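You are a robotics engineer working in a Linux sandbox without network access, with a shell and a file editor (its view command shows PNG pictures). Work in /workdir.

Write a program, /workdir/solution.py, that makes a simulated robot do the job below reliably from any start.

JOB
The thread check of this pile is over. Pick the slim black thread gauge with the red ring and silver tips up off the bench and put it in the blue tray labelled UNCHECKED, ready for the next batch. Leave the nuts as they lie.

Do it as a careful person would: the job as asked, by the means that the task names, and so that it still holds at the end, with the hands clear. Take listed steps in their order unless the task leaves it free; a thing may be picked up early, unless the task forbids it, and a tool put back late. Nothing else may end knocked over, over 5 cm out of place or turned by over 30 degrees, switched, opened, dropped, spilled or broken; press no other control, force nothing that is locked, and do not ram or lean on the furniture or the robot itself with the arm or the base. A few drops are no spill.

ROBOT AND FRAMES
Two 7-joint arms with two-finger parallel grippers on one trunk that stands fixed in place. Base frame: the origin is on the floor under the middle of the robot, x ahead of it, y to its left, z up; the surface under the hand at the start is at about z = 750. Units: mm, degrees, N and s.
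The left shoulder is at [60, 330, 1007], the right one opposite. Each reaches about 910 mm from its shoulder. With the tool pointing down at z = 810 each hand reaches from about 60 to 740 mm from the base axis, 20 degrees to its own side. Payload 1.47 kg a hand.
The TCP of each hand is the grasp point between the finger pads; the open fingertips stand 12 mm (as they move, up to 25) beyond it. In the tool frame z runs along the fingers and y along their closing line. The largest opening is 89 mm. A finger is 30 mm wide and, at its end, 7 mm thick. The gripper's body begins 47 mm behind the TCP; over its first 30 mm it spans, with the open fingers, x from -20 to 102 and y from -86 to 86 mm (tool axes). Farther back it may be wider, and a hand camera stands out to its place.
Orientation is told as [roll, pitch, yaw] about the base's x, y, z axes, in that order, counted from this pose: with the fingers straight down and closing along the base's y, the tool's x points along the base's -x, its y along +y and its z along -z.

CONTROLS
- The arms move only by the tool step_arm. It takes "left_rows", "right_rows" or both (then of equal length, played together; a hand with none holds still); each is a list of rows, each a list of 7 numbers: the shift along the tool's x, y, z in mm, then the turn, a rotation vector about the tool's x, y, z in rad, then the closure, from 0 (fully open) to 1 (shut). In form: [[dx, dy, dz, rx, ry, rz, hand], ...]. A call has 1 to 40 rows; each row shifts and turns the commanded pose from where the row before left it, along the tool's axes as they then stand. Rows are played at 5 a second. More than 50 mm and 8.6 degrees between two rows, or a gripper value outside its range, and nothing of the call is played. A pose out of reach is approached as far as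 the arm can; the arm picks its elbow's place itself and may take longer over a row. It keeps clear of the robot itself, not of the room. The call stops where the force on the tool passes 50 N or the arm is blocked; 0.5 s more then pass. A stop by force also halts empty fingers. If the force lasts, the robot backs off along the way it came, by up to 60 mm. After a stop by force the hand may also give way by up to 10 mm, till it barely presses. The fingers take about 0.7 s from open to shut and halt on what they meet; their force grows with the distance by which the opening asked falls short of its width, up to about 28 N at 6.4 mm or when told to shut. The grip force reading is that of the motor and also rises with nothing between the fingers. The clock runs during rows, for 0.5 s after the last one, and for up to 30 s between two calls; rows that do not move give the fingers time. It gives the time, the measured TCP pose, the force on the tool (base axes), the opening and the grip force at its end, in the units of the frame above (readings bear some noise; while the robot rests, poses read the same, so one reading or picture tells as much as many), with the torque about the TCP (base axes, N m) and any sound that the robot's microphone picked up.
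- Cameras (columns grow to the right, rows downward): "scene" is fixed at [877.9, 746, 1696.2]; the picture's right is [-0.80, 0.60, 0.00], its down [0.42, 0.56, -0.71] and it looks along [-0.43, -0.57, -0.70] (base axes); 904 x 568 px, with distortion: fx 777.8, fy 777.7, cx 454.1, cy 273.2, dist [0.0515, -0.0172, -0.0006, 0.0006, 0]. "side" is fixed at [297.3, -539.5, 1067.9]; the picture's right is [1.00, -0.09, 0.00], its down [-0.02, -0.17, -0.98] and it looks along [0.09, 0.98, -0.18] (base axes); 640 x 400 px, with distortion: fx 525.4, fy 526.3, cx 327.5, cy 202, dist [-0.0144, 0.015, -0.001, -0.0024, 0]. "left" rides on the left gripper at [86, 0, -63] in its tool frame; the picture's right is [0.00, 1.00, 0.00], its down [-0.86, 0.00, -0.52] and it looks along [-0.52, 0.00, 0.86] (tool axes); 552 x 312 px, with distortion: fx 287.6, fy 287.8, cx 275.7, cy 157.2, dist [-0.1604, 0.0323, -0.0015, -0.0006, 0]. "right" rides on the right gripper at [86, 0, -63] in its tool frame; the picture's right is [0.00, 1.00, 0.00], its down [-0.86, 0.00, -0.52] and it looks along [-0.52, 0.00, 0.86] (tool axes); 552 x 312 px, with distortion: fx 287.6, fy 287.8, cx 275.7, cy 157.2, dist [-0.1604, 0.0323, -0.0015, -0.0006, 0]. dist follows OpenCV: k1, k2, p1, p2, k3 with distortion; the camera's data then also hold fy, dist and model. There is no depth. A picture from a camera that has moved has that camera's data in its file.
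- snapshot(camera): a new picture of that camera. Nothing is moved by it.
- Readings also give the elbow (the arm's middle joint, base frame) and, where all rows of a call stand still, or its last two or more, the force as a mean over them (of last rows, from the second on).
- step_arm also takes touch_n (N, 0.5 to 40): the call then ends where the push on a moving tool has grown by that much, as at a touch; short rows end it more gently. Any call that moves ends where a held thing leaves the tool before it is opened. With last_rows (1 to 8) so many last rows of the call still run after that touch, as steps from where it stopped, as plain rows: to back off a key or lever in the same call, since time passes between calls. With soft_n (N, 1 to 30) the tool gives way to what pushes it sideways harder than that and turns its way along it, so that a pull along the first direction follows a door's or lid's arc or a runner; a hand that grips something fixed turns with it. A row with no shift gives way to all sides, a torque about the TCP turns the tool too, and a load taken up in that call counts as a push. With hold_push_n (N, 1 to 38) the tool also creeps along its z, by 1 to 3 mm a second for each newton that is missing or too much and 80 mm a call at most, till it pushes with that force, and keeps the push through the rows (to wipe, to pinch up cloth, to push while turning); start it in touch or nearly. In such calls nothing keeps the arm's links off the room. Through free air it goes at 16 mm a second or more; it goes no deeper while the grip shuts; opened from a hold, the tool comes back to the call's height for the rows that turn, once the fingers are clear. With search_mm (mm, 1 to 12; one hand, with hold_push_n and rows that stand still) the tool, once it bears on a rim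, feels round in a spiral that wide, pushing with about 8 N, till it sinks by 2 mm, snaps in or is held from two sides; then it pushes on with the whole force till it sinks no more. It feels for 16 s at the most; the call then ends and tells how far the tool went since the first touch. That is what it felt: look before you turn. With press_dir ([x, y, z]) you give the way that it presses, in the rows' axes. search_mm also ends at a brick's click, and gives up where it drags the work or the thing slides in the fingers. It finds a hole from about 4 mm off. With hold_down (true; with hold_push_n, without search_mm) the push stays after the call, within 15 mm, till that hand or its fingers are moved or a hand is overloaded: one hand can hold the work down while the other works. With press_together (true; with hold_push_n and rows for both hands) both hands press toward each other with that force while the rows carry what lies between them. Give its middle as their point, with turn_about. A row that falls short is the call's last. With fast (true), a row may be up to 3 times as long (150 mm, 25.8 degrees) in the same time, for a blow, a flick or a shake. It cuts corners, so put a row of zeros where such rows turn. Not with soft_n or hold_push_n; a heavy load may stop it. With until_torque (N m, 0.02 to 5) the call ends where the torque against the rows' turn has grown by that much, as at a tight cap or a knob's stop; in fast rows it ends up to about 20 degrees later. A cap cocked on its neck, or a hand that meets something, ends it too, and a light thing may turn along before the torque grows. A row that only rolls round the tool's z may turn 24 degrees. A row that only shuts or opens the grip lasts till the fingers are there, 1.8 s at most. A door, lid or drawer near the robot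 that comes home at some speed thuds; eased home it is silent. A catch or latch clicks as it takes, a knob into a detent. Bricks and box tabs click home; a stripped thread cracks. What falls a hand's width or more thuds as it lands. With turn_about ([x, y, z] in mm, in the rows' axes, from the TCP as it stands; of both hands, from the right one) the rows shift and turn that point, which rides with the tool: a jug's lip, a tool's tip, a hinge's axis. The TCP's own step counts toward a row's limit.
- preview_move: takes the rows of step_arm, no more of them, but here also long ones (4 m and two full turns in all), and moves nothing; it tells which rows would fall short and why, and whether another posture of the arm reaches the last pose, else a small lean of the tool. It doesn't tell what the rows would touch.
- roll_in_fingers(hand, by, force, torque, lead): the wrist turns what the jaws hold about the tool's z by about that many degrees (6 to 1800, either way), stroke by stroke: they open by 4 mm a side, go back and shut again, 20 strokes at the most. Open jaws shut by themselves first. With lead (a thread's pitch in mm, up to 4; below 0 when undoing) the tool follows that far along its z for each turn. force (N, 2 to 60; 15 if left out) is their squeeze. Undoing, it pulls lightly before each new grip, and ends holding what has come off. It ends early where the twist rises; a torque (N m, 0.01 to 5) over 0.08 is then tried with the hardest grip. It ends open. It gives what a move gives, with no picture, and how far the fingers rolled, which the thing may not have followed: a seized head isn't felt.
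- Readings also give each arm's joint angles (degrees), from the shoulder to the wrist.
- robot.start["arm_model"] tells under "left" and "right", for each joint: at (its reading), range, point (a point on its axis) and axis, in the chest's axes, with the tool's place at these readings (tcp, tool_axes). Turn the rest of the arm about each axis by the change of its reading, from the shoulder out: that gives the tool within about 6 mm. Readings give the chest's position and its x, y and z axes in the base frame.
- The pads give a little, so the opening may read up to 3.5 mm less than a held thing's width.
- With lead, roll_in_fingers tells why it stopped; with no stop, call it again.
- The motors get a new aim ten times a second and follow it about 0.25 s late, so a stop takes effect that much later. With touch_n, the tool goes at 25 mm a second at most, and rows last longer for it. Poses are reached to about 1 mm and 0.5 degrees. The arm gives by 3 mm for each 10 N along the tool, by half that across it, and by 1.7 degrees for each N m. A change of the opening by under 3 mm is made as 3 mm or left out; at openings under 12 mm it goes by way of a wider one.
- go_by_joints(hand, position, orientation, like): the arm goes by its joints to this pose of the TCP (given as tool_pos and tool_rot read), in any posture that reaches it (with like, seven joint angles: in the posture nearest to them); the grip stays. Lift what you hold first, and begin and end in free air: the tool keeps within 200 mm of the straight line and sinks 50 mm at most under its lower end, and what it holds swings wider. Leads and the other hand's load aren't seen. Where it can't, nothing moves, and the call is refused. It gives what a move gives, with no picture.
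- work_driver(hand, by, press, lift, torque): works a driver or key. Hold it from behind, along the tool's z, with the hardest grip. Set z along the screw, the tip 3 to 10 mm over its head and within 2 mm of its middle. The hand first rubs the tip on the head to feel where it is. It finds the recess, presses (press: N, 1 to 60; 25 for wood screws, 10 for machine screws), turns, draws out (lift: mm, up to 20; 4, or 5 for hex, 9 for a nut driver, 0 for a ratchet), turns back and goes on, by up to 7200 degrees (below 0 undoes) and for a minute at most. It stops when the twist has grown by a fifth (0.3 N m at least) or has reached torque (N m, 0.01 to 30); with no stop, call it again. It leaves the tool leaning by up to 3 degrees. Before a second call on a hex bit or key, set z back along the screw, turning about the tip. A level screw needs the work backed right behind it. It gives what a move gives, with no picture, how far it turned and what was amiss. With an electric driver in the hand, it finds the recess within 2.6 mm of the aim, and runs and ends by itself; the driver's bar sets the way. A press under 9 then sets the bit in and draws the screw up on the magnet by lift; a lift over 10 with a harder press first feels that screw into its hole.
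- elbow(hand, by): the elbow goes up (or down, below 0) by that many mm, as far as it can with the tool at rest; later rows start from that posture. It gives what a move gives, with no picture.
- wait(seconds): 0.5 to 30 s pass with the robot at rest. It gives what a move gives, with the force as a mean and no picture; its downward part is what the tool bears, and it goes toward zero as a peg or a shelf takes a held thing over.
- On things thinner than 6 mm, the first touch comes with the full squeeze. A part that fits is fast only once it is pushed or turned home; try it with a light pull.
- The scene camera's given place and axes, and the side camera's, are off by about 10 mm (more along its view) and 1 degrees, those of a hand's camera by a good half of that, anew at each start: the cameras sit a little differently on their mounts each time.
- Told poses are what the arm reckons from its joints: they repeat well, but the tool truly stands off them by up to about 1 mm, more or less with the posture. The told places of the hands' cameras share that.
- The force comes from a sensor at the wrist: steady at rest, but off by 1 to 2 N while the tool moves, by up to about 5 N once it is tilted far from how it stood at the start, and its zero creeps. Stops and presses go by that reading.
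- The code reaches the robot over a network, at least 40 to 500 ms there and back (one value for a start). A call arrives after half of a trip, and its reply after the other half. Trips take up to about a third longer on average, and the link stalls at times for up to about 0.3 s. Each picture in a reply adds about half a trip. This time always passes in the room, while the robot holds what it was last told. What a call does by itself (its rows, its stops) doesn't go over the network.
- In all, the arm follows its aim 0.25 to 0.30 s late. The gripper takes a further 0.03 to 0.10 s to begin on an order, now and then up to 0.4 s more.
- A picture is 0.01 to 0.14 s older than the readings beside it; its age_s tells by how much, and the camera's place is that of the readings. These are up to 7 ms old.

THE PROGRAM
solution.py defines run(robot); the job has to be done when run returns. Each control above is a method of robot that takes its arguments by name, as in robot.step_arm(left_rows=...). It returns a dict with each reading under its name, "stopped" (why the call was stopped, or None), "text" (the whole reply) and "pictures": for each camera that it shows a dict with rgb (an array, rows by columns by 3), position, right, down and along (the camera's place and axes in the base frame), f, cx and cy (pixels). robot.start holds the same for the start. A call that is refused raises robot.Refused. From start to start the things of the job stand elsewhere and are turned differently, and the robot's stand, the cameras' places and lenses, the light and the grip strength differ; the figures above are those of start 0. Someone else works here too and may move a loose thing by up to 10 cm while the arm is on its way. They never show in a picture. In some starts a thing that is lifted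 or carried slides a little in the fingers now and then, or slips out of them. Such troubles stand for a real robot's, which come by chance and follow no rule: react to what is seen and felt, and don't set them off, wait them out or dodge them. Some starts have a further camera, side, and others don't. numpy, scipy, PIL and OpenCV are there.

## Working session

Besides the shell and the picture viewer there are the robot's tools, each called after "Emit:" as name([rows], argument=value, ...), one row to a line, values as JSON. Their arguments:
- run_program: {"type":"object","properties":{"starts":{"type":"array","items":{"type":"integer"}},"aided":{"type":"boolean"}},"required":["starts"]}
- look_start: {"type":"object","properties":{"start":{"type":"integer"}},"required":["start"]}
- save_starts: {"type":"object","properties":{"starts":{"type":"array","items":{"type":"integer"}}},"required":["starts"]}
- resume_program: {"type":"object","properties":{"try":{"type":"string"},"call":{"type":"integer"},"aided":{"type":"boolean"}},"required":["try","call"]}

Start 0 reads:
time: 0.0
left_tool_pos: [385.4, 369.6, 1061.6]
left_tool_rot: [0.0, 0.0, 0.0]
left_force: [0.0, 0.0, 0.0]
left_wrist_torque: [0.0, 0.0, 0.0]
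left_finger_gap: 88.7
left_grip_force: 0.2
left_joint angles: [-51.9, -37.0, 32.6, 128.1, 19.0, 84.6, 153.3]
left_elbow: [-5.0, 202.0, 1268.0]
right_tool_pos: [550.4, -22.5, 1013.1]
right_tool_rot: [0.0, 0.1, -0.2]
right_force: [0.0, 0.0, 0.0]
right_wrist_torque: [0.0, 0.0, 0.0]
right_finger_gap: 88.7
right_grip_force: 0.1
right_joint angles: [10.3, 22.6, 27.9, 82.5, -10.6, 77.6, -141.2]
right_elbow: [209.0, -278.0, 1260.1]
chest position: [-0.1, -0.1, 1007.1]
chest axes: [[1.0, 0.0, 0.0], [0.0, 1.0, 0.0], [0.0, 0.0, 1.0]]
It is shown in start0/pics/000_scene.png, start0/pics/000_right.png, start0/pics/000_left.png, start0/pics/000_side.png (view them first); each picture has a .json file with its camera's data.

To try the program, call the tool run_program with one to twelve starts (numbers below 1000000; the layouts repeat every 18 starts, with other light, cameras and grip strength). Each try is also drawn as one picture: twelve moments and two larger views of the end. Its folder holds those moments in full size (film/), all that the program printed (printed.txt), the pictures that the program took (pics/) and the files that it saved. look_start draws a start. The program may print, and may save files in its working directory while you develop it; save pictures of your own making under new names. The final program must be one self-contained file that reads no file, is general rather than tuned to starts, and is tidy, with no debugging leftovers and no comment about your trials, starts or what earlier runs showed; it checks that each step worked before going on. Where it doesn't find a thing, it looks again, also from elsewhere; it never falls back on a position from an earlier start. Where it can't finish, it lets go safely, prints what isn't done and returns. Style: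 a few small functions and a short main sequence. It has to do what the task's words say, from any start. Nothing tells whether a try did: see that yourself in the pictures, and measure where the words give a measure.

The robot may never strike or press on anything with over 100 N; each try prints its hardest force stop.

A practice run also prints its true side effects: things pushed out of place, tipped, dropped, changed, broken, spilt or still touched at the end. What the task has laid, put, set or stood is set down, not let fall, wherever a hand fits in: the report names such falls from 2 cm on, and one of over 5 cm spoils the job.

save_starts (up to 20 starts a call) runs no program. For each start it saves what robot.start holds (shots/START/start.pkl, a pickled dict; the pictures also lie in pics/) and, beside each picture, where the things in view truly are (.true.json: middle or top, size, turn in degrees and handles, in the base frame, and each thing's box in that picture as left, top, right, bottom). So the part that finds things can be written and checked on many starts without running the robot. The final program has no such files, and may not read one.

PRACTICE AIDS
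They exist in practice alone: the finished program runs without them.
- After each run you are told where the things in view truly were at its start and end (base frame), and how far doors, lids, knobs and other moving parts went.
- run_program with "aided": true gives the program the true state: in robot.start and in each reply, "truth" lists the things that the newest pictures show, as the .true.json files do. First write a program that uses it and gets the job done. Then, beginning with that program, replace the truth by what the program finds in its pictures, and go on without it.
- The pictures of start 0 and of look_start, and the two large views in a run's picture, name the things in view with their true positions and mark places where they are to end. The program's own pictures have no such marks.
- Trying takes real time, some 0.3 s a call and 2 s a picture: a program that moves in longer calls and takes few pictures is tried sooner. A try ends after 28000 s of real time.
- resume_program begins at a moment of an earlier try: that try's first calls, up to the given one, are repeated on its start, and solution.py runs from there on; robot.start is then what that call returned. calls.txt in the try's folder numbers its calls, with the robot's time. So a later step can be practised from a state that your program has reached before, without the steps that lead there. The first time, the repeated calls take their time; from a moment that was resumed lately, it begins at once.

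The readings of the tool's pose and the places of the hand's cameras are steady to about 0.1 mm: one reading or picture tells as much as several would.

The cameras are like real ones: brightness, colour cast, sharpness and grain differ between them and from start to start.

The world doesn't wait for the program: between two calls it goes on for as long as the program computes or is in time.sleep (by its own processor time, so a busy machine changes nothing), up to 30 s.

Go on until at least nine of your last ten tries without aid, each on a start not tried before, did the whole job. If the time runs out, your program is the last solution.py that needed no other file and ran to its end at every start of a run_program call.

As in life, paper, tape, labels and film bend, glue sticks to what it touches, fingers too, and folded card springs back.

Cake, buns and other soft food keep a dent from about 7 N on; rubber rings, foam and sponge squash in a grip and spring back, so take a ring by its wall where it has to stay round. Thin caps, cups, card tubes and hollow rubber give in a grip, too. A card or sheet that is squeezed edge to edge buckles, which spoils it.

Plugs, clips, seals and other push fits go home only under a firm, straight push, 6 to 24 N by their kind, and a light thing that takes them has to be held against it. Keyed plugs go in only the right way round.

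```bash
cd /workdir; ls -laR . | head -50; cat start0/pics/*.json
```

```text
.:
total 16
drwxr-xr-x  4 agent agent 4096 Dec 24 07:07 .
drwxr-xr-x 22 root  root  4096 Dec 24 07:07 ..
drwxr-xr-x  2 agent agent 4096 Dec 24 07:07 pics
drwxr-xr-x  3 agent agent 4096 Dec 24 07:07 start0

./pics:
total 8
drwxr-xr-x 2 agent agent 4096 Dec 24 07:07 .
drwxr-xr-x 4 agent agent 4096 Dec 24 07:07 ..

./start0:
total 12
drwxr-xr-x 3 agent agent 4096 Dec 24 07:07 .
drwxr-xr-x 4 agent agent 4096 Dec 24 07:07 ..
drwxr-xr-x 2 agent agent 4096 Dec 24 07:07 pics

./start0/pics:
total 1620
drwxr-xr-x 2 agent agent   4096 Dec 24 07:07 .
drwxr-xr-x 3 agent agent   4096 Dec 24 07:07 ..
-rw-r--r-- 1 agent agent    274 Jan  1  1970 000_left.json
-rw-r--r-- 1 agent agent 291804 Jan  1  1970 000_left.png
-rw-r--r-- 1 agent agent    275 Jan  1  1970 000_right.json
-rw-r--r-- 1 agent agent 254780 Jan  1  1970 000_right.png
-rw-r--r-- 1 agent agent    273 Jan  1  1970 000_scene.json
-rw-r--r-- 1 agent agent 725524 Jan  1  1970 000_scene.png
-rw-r--r-- 1 agent agent    275 Jan  1  1970 000_side.json
-rw-r--r-- 1 agent agent 350708 Jan  1  1970 000_side.png
{"position": [299.0, 369.6, 1125.1], "right": [0.0029, 1.0, 0.0003], "down": [0.8553, -0.0027, 0.5181], "along": [0.5181, -0.0012, -0.8553], "f": 287.6, "cx": 275.7, "cy": 157.2, "fy": 287.8, "dist": [-0.1604, 0.0323, -0.0015, -0.0006, 0], "model": "radial", "age_s": 0.099}{"position": [464.8, -22.3, 1075.9], "right": [0.0053, 1.0, -0.0008], "down": [0.8562, -0.0042, 0.5167], "along": [0.5167, -0.0034, -0.8562], "f": 287.6, "cx": 275.7, "cy": 157.2, "fy": 287.8, "dist": [-0.1604, 0.0323, -0.0015, -0.0006, 0], "model": "radial", "age_s": 0.128}{"position": [877.9, 746.0, 1696.2], "right": [-0.7981, 0.6025, 0.0], "down": [0.4217, 0.5586, -0.7143], "along":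 [-0.4304, -0.57, -0.6999], "f": 777.8, "cx": 454.1, "cy": 273.2, "fy": 777.7, "dist": [0.0515, -0.0172, -0.0006, 0.0006, 0], "model": "radial", "age_s": 0.126}{"position": [297.3, -539.5, 1067.9], "right": [0.9955, -0.0946, 0.0], "down": [-0.0166, -0.1746, -0.9845], "along": [0.0931, 0.9801, -0.1754], "f": 525.4, "cx": 327.5, "cy": 202.0, "fy": 526.3, "dist": [-0.0144, 0.015, -0.001, -0.0024, 0], "model": "radial", "age_s": 0.115}
```

View /workdir/start0/pics/000_scene.png

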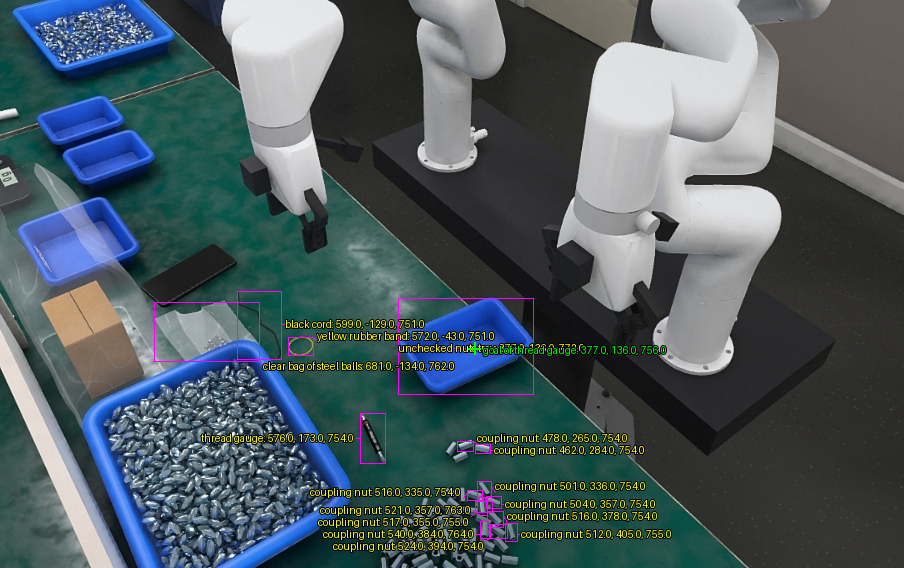

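View /workdir/start0/pics/000_right.png

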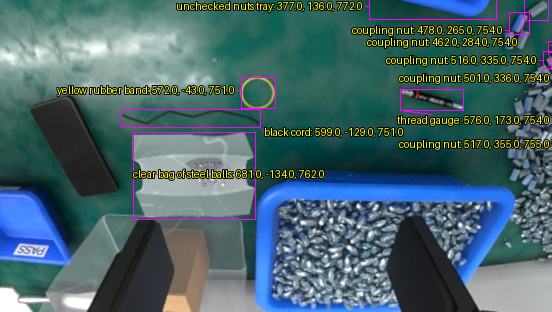

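View /workdir/start0/pics/000_left.png

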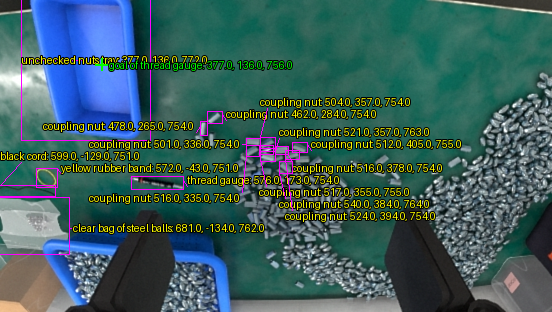

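View /workdir/start0/pics/000_side.png

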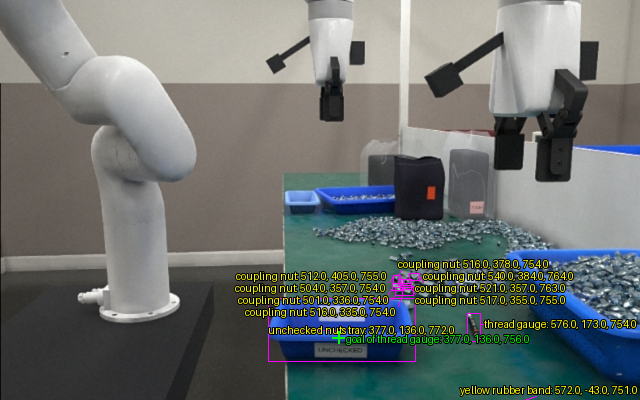

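Emit:
save_starts(starts=[0,1,2,3,4,5,6,7,8,9,10,11,12,13,14,15,16,17])

```text
shots/0: start.pkl, pics/000_scene.true.json, pics/000_right.true.json, pics/000_left.true.json, pics/000_side.true.json
shots/1: start.pkl, pics/000_scene.true.json, pics/000_right.true.json, pics/000_left.true.json, pics/000_side.true.json
shots/2: start.pkl, pics/000_scene.true.json, pics/000_right.true.json, pics/000_left.true.json, pics/000_side.true.json
shots/3: start.pkl, pics/000_scene.true.json, pics/000_right.true.json, pics/000_left.true.json, pics/000_side.true.json
shots/4: start.pkl, pics/000_scene.true.json, pics/000_right.true.json, pics/000_left.true.json, pics/000_side.true.json
shots/5: start.pkl, pics/000_scene.true.json, pics/000_right.true.json, pics/000_left.true.json, pics/000_side.true.json
shots/6: start.pkl, pics/000_scene.true.json, pics/000_right.true.json, pics/000_left.true.json, pics/000_side.true.json
shots/7: start.pkl, pics/000_scene.true.json, pics/000_right.true.json, pics/000_left.true.json, pics/000_side.true.json
shots/8: start.pkl, pics/000_scene.true.json, pics/000_right.true.json, pics/000_left.true.json, pics/000_side.true.json
shots/9: start.pkl, pics/000_scene.true.json, pics/000_right.true.json, pics/000_left.true.json, pics/000_side.true.json
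shots/10: start.pkl, pics/000_scene.true.json, pics/000_right.true.json, pics/000_left.true.json, pics/000_side.true.json
shots/11: start.pkl, pics/000_scene.true.json, pics/000_right.true.json, pics/000_left.true.json, pics/000_side.true.json
shots/12: start.pkl, pics/000_scene.true.json, pics/000_right.true.json, pics/000_left.true.json, pics/000_side.true.json
shots/13: start.pkl, pics/000_scene.true.json, pics/000_right.true.json, pics/000_left.true.json, pics/000_side.true.json
shots/14: start.pkl, pics/000_scene.true.json, pics/000_right.true.json, pics/000_left.true.json, pics/000_side.true.json
shots/15: start.pkl, pics/000_scene.true.json, pics/000_right.true.json, pics/000_left.true.json, pics/000_side.true.json
shots/16: start.pkl, pics/000_scene.true.json, pics/000_right.true.json, pics/000_left.true.json, pics/000_side.true.json
shots/17: start.pkl, pics/000_scene.true.json, pics/000_right.true.json, pics/000_left.true.json, pics/000_side.true.json
```

```bash
cd /workdir; ls shots/0 shots/0/pics; cat shots/0/pics/000_scene.true.json; python -c "
import pickle
d=pickle.load(open('shots/0/start.pkl','rb'))
for k,v in d.items():
    if k=='pictures':
        for c,p in v.items(): print(c,{a:(b if a!='rgb' else b.shape) for a,b in p.items()})
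    else: print(k,repr(v))
"; nproc; python -V; pip list 2>/dev/null
```

```text
shots/0:
pics
start.pkl

shots/0/pics:
000_left.json
000_left.png
000_left.true.json
000_right.json
000_right.png
000_right.true.json
000_scene.json
000_scene.png
000_scene.true.json
000_side.json
000_side.png
000_side.true.json
{"time_s": 0.0, "things": [{"name": "thread gauge", "centre": [576.0, 173.0, 754.0], "size": [10.0, 9.0, 89.0], "yaw": 168.0, "tilt": 90, "foot_top_z": [750.0, 759.0], "box": [360, 413, 385, 463]}, {"name": "unchecked nuts tray", "centre": [377.0, 136.0, 772.0], "size": [186.0, 126.0, 45.0], "yaw": -7.0, "tilt": 0, "foot_top_z": [750.0, 795.0], "box": [398, 298, 533, 394]}, {"name": "yellow rubber band", "centre": [572.0, -43.0, 751.0], "corners": [[588.0, -33.0, 751.0], [562.0, -27.0, 751.0], [555.0, -51.0, 751.0], [581.0, -59.0, 751.0]], "top_z": 751.0, "box": [288, 337, 313, 355]}, {"name": "black cord", "centre": [599.0, -129.0, 751.0], "corners": [[595.0, -216.0, 751.0], [612.0, -43.0, 751.0], [607.0, -46.0, 751.0], [595.0, -216.0, 751.0]], "top_z": 751.0, "box": [237, 291, 281, 359]}, {"name": "clear bag of steel balls", "centre": [681.0, -134.0, 762.0], "corners": [[738.0, -208.0, 782.0], [738.0, -60.0, 774.0], [622.0, -62.0, 751.0], [624.0, -210.0, 751.0]], "top_z": 782.0, "box": [154, 302, 259, 361]}, {"name": "coupling nut", "centre": [462.0, 284.0, 754.0], "size": [10.0, 9.0, 20.0], "yaw": 38.0, "tilt": 90, "foot_top_z": [750.0, 759.0], "box": [475, 444, 490, 453]}, {"name": "coupling nut", "centre": [521.0, 357.0, 763.0], "size": [10.0, 9.0, 20.0], "yaw": -34.0, "tilt": 72, "foot_top_z": [755.0, 771.0], "box": [477, 497, 487, 515]}, {"name": "coupling nut", "centre": [504.0, 357.0, 754.0], "size": [10.0, 9.0, 20.0], "yaw": 29.0, "tilt": 90, "foot_top_z":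 [750.0, 759.0], "box": [486, 496, 501, 508]}, {"name": "coupling nut", "centre": [501.0, 336.0, 754.0], "size": [10.0, 9.0, 20.0], "yaw": 174.0, "tilt": 90, "foot_top_z": [748.0, 761.0], "box": [477, 481, 491, 497]}, {"name": "coupling nut", "centre": [516.0, 378.0, 754.0], "size": [10.0, 9.0, 20.0], "yaw": 5.0, "tilt": 90, "foot_top_z": [750.0, 759.0], "box": [487, 511, 503, 527]}, {"name": "coupling nut", "centre": [512.0, 405.0, 755.0], "size": [10.0, 9.0, 20.0], "yaw": -25.0, "tilt": 90, "foot_top_z": [748.0, 761.0], "box": [505, 523, 517, 541]}, {"name": "coupling nut", "centre": [517.0, 355.0, 755.0], "size": [10.0, 9.0, 20.0], "yaw": 34.0, "tilt": 90, "foot_top_z": [749.0, 761.0], "box": [475, 501, 492, 512]}, {"name": "coupling nut", "centre": [516.0, 335.0, 754.0], "size": [10.0, 9.0, 20.0], "yaw": 33.0, "tilt": 90, "foot_top_z": [750.0, 759.0], "box": [467, 490, 482, 500]}, {"name": "coupling nut", "centre": [540.0, 384.0, 764.0], "size": [10.0, 9.0, 20.0], "yaw": 137.0, "tilt": 90, "foot_top_z": [757.0, 770.0], "box": [480, 521, 489, 538]}, {"name": "coupling nut", "centre": [478.0, 265.0, 754.0], "size": [10.0, 9.0, 20.0], "yaw": 75.0, "tilt": 90, "foot_top_z": [750.0, 759.0], "box": [457, 441, 473, 451]}, {"name": "coupling nut", "centre": [524.0, 394.0, 754.0], "size": [10.0, 9.0, 20.0], "yaw": -163.0, "tilt": 90, "foot_top_z": [750.0, 759.0], "box": [490, 524, 507, 538]}]}stopped None
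text 'time: 0.0\nleft_tool_pos: [385.4, 369.6, 1061.6]\nleft_tool_rot: [0.0, 0.0, 0.0]\nleft_force: [0.0, 0.0, 0.0]\nleft_wrist_torque: [0.0, 0.0, 0.0]\nleft_finger_gap: 88.7\nleft_grip_force: 0.2\nleft_joint angles: [-51.9, -37.0, 32.6, 128.1, 19.0, 84.6, 153.3]\nleft_elbow: [-5.0, 202.0, 1268.0]\nright_tool_pos: [550.4, -22.5, 1013.1]\nright_tool_rot: [0.0, 0.1, -0.2]\nright_force: [0.0, 0.0, 0.0]\nright_wrist_torque: [0.0, 0.0, 0.0]\nright_finger_gap: 88.7\nright_grip_force: 0.1\nright_joint angles: [10.3, 22.6, 27.9, 82.5, -10.6, 77.6, -141.2]\nright_elbow: [209.0, -278.0, 1260.1]\nchest position: [-0.1, -0.1, 1007.1]\nchest axes: [[1.0, 0.0, 0.0], [0.0, 1.0, 0.0], [0.0, 0.0, 1.0]]'
time 0.0
left_tool_pos [385.4, 369.6, 1061.6]
left_tool_rot [0.0, 0.0, 0.0]
left_force [0.0, 0.0, 0.0]
left_wrist_torque [0.0, 0.0, 0.0]
left_finger_gap 88.7
left_grip_force 0.2
left_joint angles [-51.9, -37.0, 32.6, 128.1, 19.0, 84.6, 153.3]
left_elbow [-5.0, 202.0, 1268.0]
right_tool_pos [550.4, -22.5, 1013.1]
right_tool_rot [0.0, 0.1, -0.2]
right_force [0.0, 0.0, 0.0]
right_wrist_torque [0.0, 0.0, 0.0]
right_finger_gap 88.7
right_grip_force 0.1
right_joint angles [10.3, 22.6, 27.9, 82.5, -10.6, 77.6, -141.2]
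right_elbow [209.0, -278.0, 1260.1]
chest position [-0.1, -0.1, 1007.1]
chest axes [[1.0, 0.0, 0.0], [0.0, 1.0, 0.0], [0.0, 0.0, 1.0]]
scene {'position': array([ 877.9,  746. , 1696.2]), 'right': array([-0.7981,  0.6025,  0.    ]), 'down': array([ 0.4217,  0.5586, -0.7143]), 'along': array([-0.4304, -0.57  , -0.6999]), 'f': 777.8, 'cx': 454.1, 'cy': 273.2, 'fy': 777.7, 'dist': array([ 0.0515, -0.0172, -0.0006,  0.0006,  0.    ]), 'model': 'radial', 'age_s': 0.126, 'rgb': (568, 904, 3)}
right {'position': array([ 464.8,  -22.3, 1075.9]), 'right': array([ 5.3e-03,  1.0e+00, -8.0e-04]), 'down': array([ 0.8562, -0.0042,  0.5167]), 'along': array([ 0.5167, -0.0034, -0.8562]), 'f': 287.6, 'cx': 275.7, 'cy': 157.2, 'fy': 287.8, 'dist': array([-0.1604,  0.0323, -0.0015, -0.0006,  0.    ]), 'model': 'radial', 'age_s': 0.128, 'rgb': (312, 552, 3)}
left {'position': array([ 299. ,  369.6, 1125.1]), 'right': array([2.9e-03, 1.0e+00, 3.0e-04]), 'down': array([ 0.8553, -0.0027,  0.5181]), 'along': array([ 0.5181, -0.0012, -0.8553]), 'f': 287.6, 'cx': 275.7, 'cy': 157.2, 'fy': 287.8, 'dist': array([-0.1604,  0.0323, -0.0015, -0.0006,  0.    ]), 'model': 'radial', 'age_s': 0.099, 'rgb': (312, 552, 3)}
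side {'position': array([ 297.3, -539.5, 1067.9]), 'right': array([ 0.9955, -0.0946,  0.    ]), 'down': array([-0.0166, -0.1746, -0.9845]), 'along': array([ 0.0931,  0.9801, -0.1754]), 'f': 525.4, 'cx': 327.5, 'cy': 202.0, 'fy': 526.3, 'dist': array([-0.0144,  0.015 , -0.001 , -0.0024,  0.    ]), 'model': 'radial', 'age_s': 0.115, 'rgb': (400, 640, 3)}
arm_model {'left': {'at': [-51.88, -36.96, 32.57, 128.1, 18.98, 84.59, 153.28], 'range': [[-175.0, 175.0], [-116.0, 118.0], [-175.0, 175.0], [-3.0, 181.0], [-175.0, 175.0], [-95.0, 178.0], [-175.0, 175.0]], 'point': [[60.0, 330.0, 0.0], [60.0, 330.0, 0.0], [-48.8, 191.4, 234.1], [-4.7, 201.8, 260.7], [317.4, 335.5, 301.4], [317.4, 335.5, 301.4], [385.3, 369.7, 204.4]], 'axis': [[0.0, 0.0, -1.0], [-0.7867, 0.6173, 0.0], [0.3712, 0.473, -0.799], [-0.3975, 0.8586, 0.3237], [-0.8894, -0.4473, 0.0942], [-0.4493, 0.8934, -0.0001], [-0.0002, 0.0, 1.0]], 'slides': [False, False, False, False, False, False, False], 'tcp': [385.4, 369.7, 54.6], 'tool_axes': [[-1.0, 0.0004, -0.0002], [0.0004, 1.0, 0.0], [0.0002, 0.0, -1.0]]}, 'right': {'at': [10.29, 22.62, 27.93, 82.5, -10.61, 77.59, -141.15], 'range': [[-175.0, 175.0], [-116.0, 118.0], [-175.0, 175.0], [-3.0, 181.0], [-175.0, 175.0], [-95.0, 178.0], [-175.0, 175.0]], 'point': [[60.0, -330.0, 0.0], [60.0, -330.0, 0.0], [170.9, -309.9, 270.5], [208.6, -278.0, 252.6], [491.4, -69.8, 252.8], [491.4, -69.8, 252.8], [550.6, -22.4, 155.7]], 'axis': [[0.0, 0.0, 1.0], [-0.1786, 0.9839, 0.0], [0.3785, 0.0687, 0.9231], [-0.5832, 0.7921, 0.1802], [0.762, 0.6103, -0.2165], [-0.6251, 0.7806, 0.0005], [-0.0016, -0.0007, -1.0]], 'slides': [False, False, False, False, False, False, False], 'tcp': [550.3, -22.5, 5.9], 'tool_axes': [[-1.0, 0.0028, 0.0016], [0.0028, 1.0, -0.0007], [-0.0016, -0.0007, -1.0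]]}}
2
Python 3.13.15
```

```bash
cd /workdir; cat > tab.py <<'E'
import pickle,json,glob,sys,os
for s in sorted(int(x) for x in os.listdir('shots')):
    d=pickle.load(open(f'shots/{s}/start.pkl','rb'))
    T={}
    for f in glob.glob(f'shots/{s}/pics/*.true.json'):
        for t in json.load(open(f))['things']:
            T[t['name']]=t
    g=T.get('thread gauge');t=T.get('unchecked nuts tray')
    print(s,'G',g and (g['centre'],g['yaw'],g['size'][2]),'T',t and (t['centre'],t['yaw'],t['size']),'L',d['left_tool_pos'],'R',d['right_tool_pos'],d['pictures']['scene']['position'],[ (c,p['rgb'].shape[:2],p['f']) for c,p in d['pictures'].items()], [n for n in T if n not in('thread gauge','unchecked nuts tray','coupling nut')])
E
python tab.py
python -c "
import cv2,numpy as np
for k in range(3):
    ims=[cv2.resize(cv2.imread(f'shots/{s}/pics/000_scene.png'),(904,568)) for s in range(6*k,6*k+6)]
    cv2.imwrite(f'm{k}.png',np.vstack([np.hstack(ims[i:i+2]) for i in (0,2,4)]))
"
```

```text
0 G ([576.0, 173.0, 754.0], 168.0, 89.0) T ([377.0, 136.0, 772.0], -7.0, [186.0, 126.0, 45.0]) L [385.4, 369.6, 1061.6] R [550.4, -22.5, 1013.1] [ 877.9  746.  1696.2] [('scene', (568, 904), 777.8), ('right', (312, 552), 287.6), ('left', (312, 552), 287.6), ('side', (400, 640), 525.4)] ['yellow rubber band', 'black cord', 'clear bag of steel balls']
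1 G ([576.0, 123.0, 754.0], 168.0, 89.0) T ([392.0, -70.0, 772.0], -111.0, [186.0, 126.0, 45.0]) L [367.0, 136.5, 1095.2] R [443.6, -131.0, 1029.4] [ 731.3  275.9 1535.9] [('scene', (568, 904), 607.0), ('right', (312, 552), 287.6), ('left', (312, 552), 287.6), ('side', (400, 640), 525.4)] ['yellow rubber band', 'black cord', 'clear bag of steel balls', 'mobile phone']
2 G ([626.0, 123.0, 754.0], 168.0, 89.0) T ([454.0, 73.0, 772.0], 115.0, [186.0, 126.0, 45.0]) L [401.8, 229.9, 1097.0] R [455.0, -84.9, 1040.1] [ 972.5  -88.6 1373.8] [('scene', (568, 904), 669.2), ('right', (312, 552), 287.6), ('left', (312, 552), 287.6), ('side', (400, 640), 525.4)] ['yellow rubber band', 'black cord']
3 G ([676.0, 173.0, 754.0], 168.0, 89.0) T ([576.0, -180.0, 772.0], 89.0, [186.0, 126.0, 45.0]) L [371.7, 123.1, 1108.1] R [408.8, -217.1, 1081.7] [1036.7  381.8 1335.9] [('scene', (568, 904), 643.3), ('right', (312, 552), 287.6), ('left', (312, 552), 287.6), ('side', (400, 640), 506.2)] ['black cord']
4 G ([626.0, 123.0, 754.0], 168.0, 89.0) T ([465.0, -78.0, 772.0], -156.0, [186.0, 126.0, 45.0]) L [425.5, 182.0, 1080.0] R [366.8, -135.2, 1093.7] [ 183.6  605.1 1298. ] [('scene', (568, 904), 777.8), ('right', (312, 552), 287.6), ('left', (312, 552), 287.6), ('side', (400, 640), 524.3)] []
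5 G ([676.0, 123.0, 754.0], 168.0, 89.0) T ([560.0, -62.0, 772.0], -79.0, [186.0, 126.0, 45.0]) L [400.2, 231.9, 1069.5] R [368.4, -132.9, 1096.6] [ 852.4 -443.1 1346.1] [('scene', (568, 904), 657.8), ('right', (312, 552), 287.6), ('left', (312, 552), 287.6), ('side', (400, 640), 525.4)] []
6 G ([676.0, 123.0, 754.0], 168.0, 89.0) T ([522.0, -69.0, 772.0], -21.0, [186.0, 126.0, 45.0]) L [335.2, 202.8, 1115.8] R [445.5, -126.8, 1009.3] [ 838.3 -858.2 1457.5] [('scene', (568, 904), 777.8), ('right', (312, 552), 287.6), ('left', (312, 552), 287.6), ('side', (400, 640), 466.5)] ['yellow rubber band', 'black cord', 'clear bag of steel balls']
7 G ([576.0, 73.0, 754.0], 168.0, 89.0) T ([433.0, -205.0, 772.0], -104.0, [186.0, 126.0, 45.0]) L [452.7, 96.9, 1010.8] R [375.0, -272.0, 1083.6] [ 853.1 -368.7 1483.1] [('scene', (568, 904), 777.8), ('right', (312, 552), 287.6), ('left', (312, 552), 287.6), ('side', (400, 640), 525.4)] []
8 G ([626.0, 123.0, 754.0], 168.0, 89.0) T ([449.0, -291.0, 772.0], -18.0, [186.0, 126.0, 45.0]) L [375.9, 109.8, 1087.9] R [414.0, -293.1, 1029.2] [ 988.  -204.9 1517.1] [('scene', (568, 904), 777.8), ('right', (312, 552), 287.6), ('left', (312, 552), 287.6), ('side', (400, 640), 525.4)] ['black cord', 'mobile phone', 'yellow rubber band', 'clear bag of steel balls']
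9 G ([626.0, 123.0, 754.0], 168.0, 89.0) T ([426.0, -155.0, 772.0], 88.0, [186.0, 126.0, 45.0]) L [431.2, 168.4, 1050.9] R [423.5, -185.7, 1081.3] [ 890.4  378.3 1385.1] [('scene', (568, 904), 606.7), ('right', (312, 552), 287.6), ('left', (312, 552), 287.6), ('side', (400, 640), 525.4)] []
10 G ([626.0, 123.0, 754.0], 168.0, 89.0) T ([443.0, -192.0, 772.0], 62.0, [186.0, 126.0, 45.0]) L [483.9, 123.4, 1022.0] R [355.9, -163.1, 1108.7] [ 791.2 -474.4 1505.7] [('scene', (568, 904), 766.0), ('right', (312, 552), 287.6), ('left', (312, 552), 287.6), ('side', (400, 640), 525.4)] []
11 G ([676.0, 123.0, 754.0], 168.0, 89.0) T ([479.0, -257.0, 772.0], -91.0, [186.0, 126.0, 45.0]) L [384.1, 77.9, 1096.5] R [394.0, -242.4, 1056.9] [ 942.1   28.5 1580.5] [('scene', (568, 904), 630.7), ('right', (312, 552), 287.6), ('left', (312, 552), 287.6), ('side', (400, 640), 525.4)] ['black cord', 'yellow rubber band']
12 G ([626.0, 173.0, 754.0], 168.0, 89.0) T ([438.0, -8.0, 772.0], 174.0, [186.0, 126.0, 45.0]) L [495.4, 343.9, 1049.3] R [387.2, -58.7, 1084.7] [ 860.   682.9 1785.6] [('scene', (568, 904), 777.8), ('right', (312, 552), 287.6), ('left', (312, 552), 287.6), ('side', (400, 640), 510.3)] []
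13 G ([626.0, 73.0, 754.0], 168.0, 89.0) T ([515.0, -234.0, 772.0], 105.0, [186.0, 126.0, 45.0]) L [453.1, 93.8, 1017.8] R [480.9, -232.5, 1008.6] [1069.4 -819.4 1546.1] [('scene', (568, 904), 777.8), ('right', (312, 552), 287.6), ('left', (312, 552), 287.6), ('side', (400, 640), 433.4)] ['yellow rubber band', 'black cord']
14 G ([676.0, 173.0, 754.0], 168.0, 89.0) T ([515.0, -91.0, 772.0], 45.0, [186.0, 126.0, 45.0]) L [416.5, 201.4, 1026.6] R [376.3, -110.2, 1080.8] [ 653.7  446.6 1545.4] [('scene', (568, 904), 642.8), ('right', (312, 552), 287.6), ('left', (312, 552), 287.6), ('side', (400, 640), 525.4)] []
15 G ([676.0, 73.0, 754.0], 168.0, 89.0) T ([523.0, -274.0, 772.0], 84.0, [186.0, 126.0, 45.0]) L [394.3, 550.7, 1055.1] R [390.7, -249.3, 1083.4] [ 864.8  483.3 1693.9] [('scene', (568, 904), 766.6), ('right', (312, 552), 287.6), ('left', (312, 552), 287.6), ('side', (400, 640), 525.4)] ['yellow rubber band']
16 G ([626.0, 173.0, 754.0], 168.0, 89.0) T ([440.0, -60.0, 772.0], 12.0, [186.0, 126.0, 45.0]) L [394.3, 242.0, 1049.0] R [381.6, -85.7, 1059.0] [ 877.2  165.1 1520.5] [('scene', (568, 904), 616.6), ('right', (312, 552), 287.6), ('left', (312, 552), 287.6), ('side', (400, 640), 518.4)] []
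17 G ([626.0, 173.0, 754.0], 168.0, 89.0) T ([465.0, -146.0, 772.0], -79.0, [186.0, 126.0, 45.0]) L [353.5, 166.8, 1107.7] R [444.3, -129.3, 1050.0] [1073.4 -619.1 1650.2] [('scene', (568, 904), 777.8), ('right', (312, 552), 287.6), ('left', (312, 552), 287.6), ('side', (400, 640), 525.4)] ['yellow rubber band', 'black cord', 'clear bag of steel balls', 'mobile phone']
```

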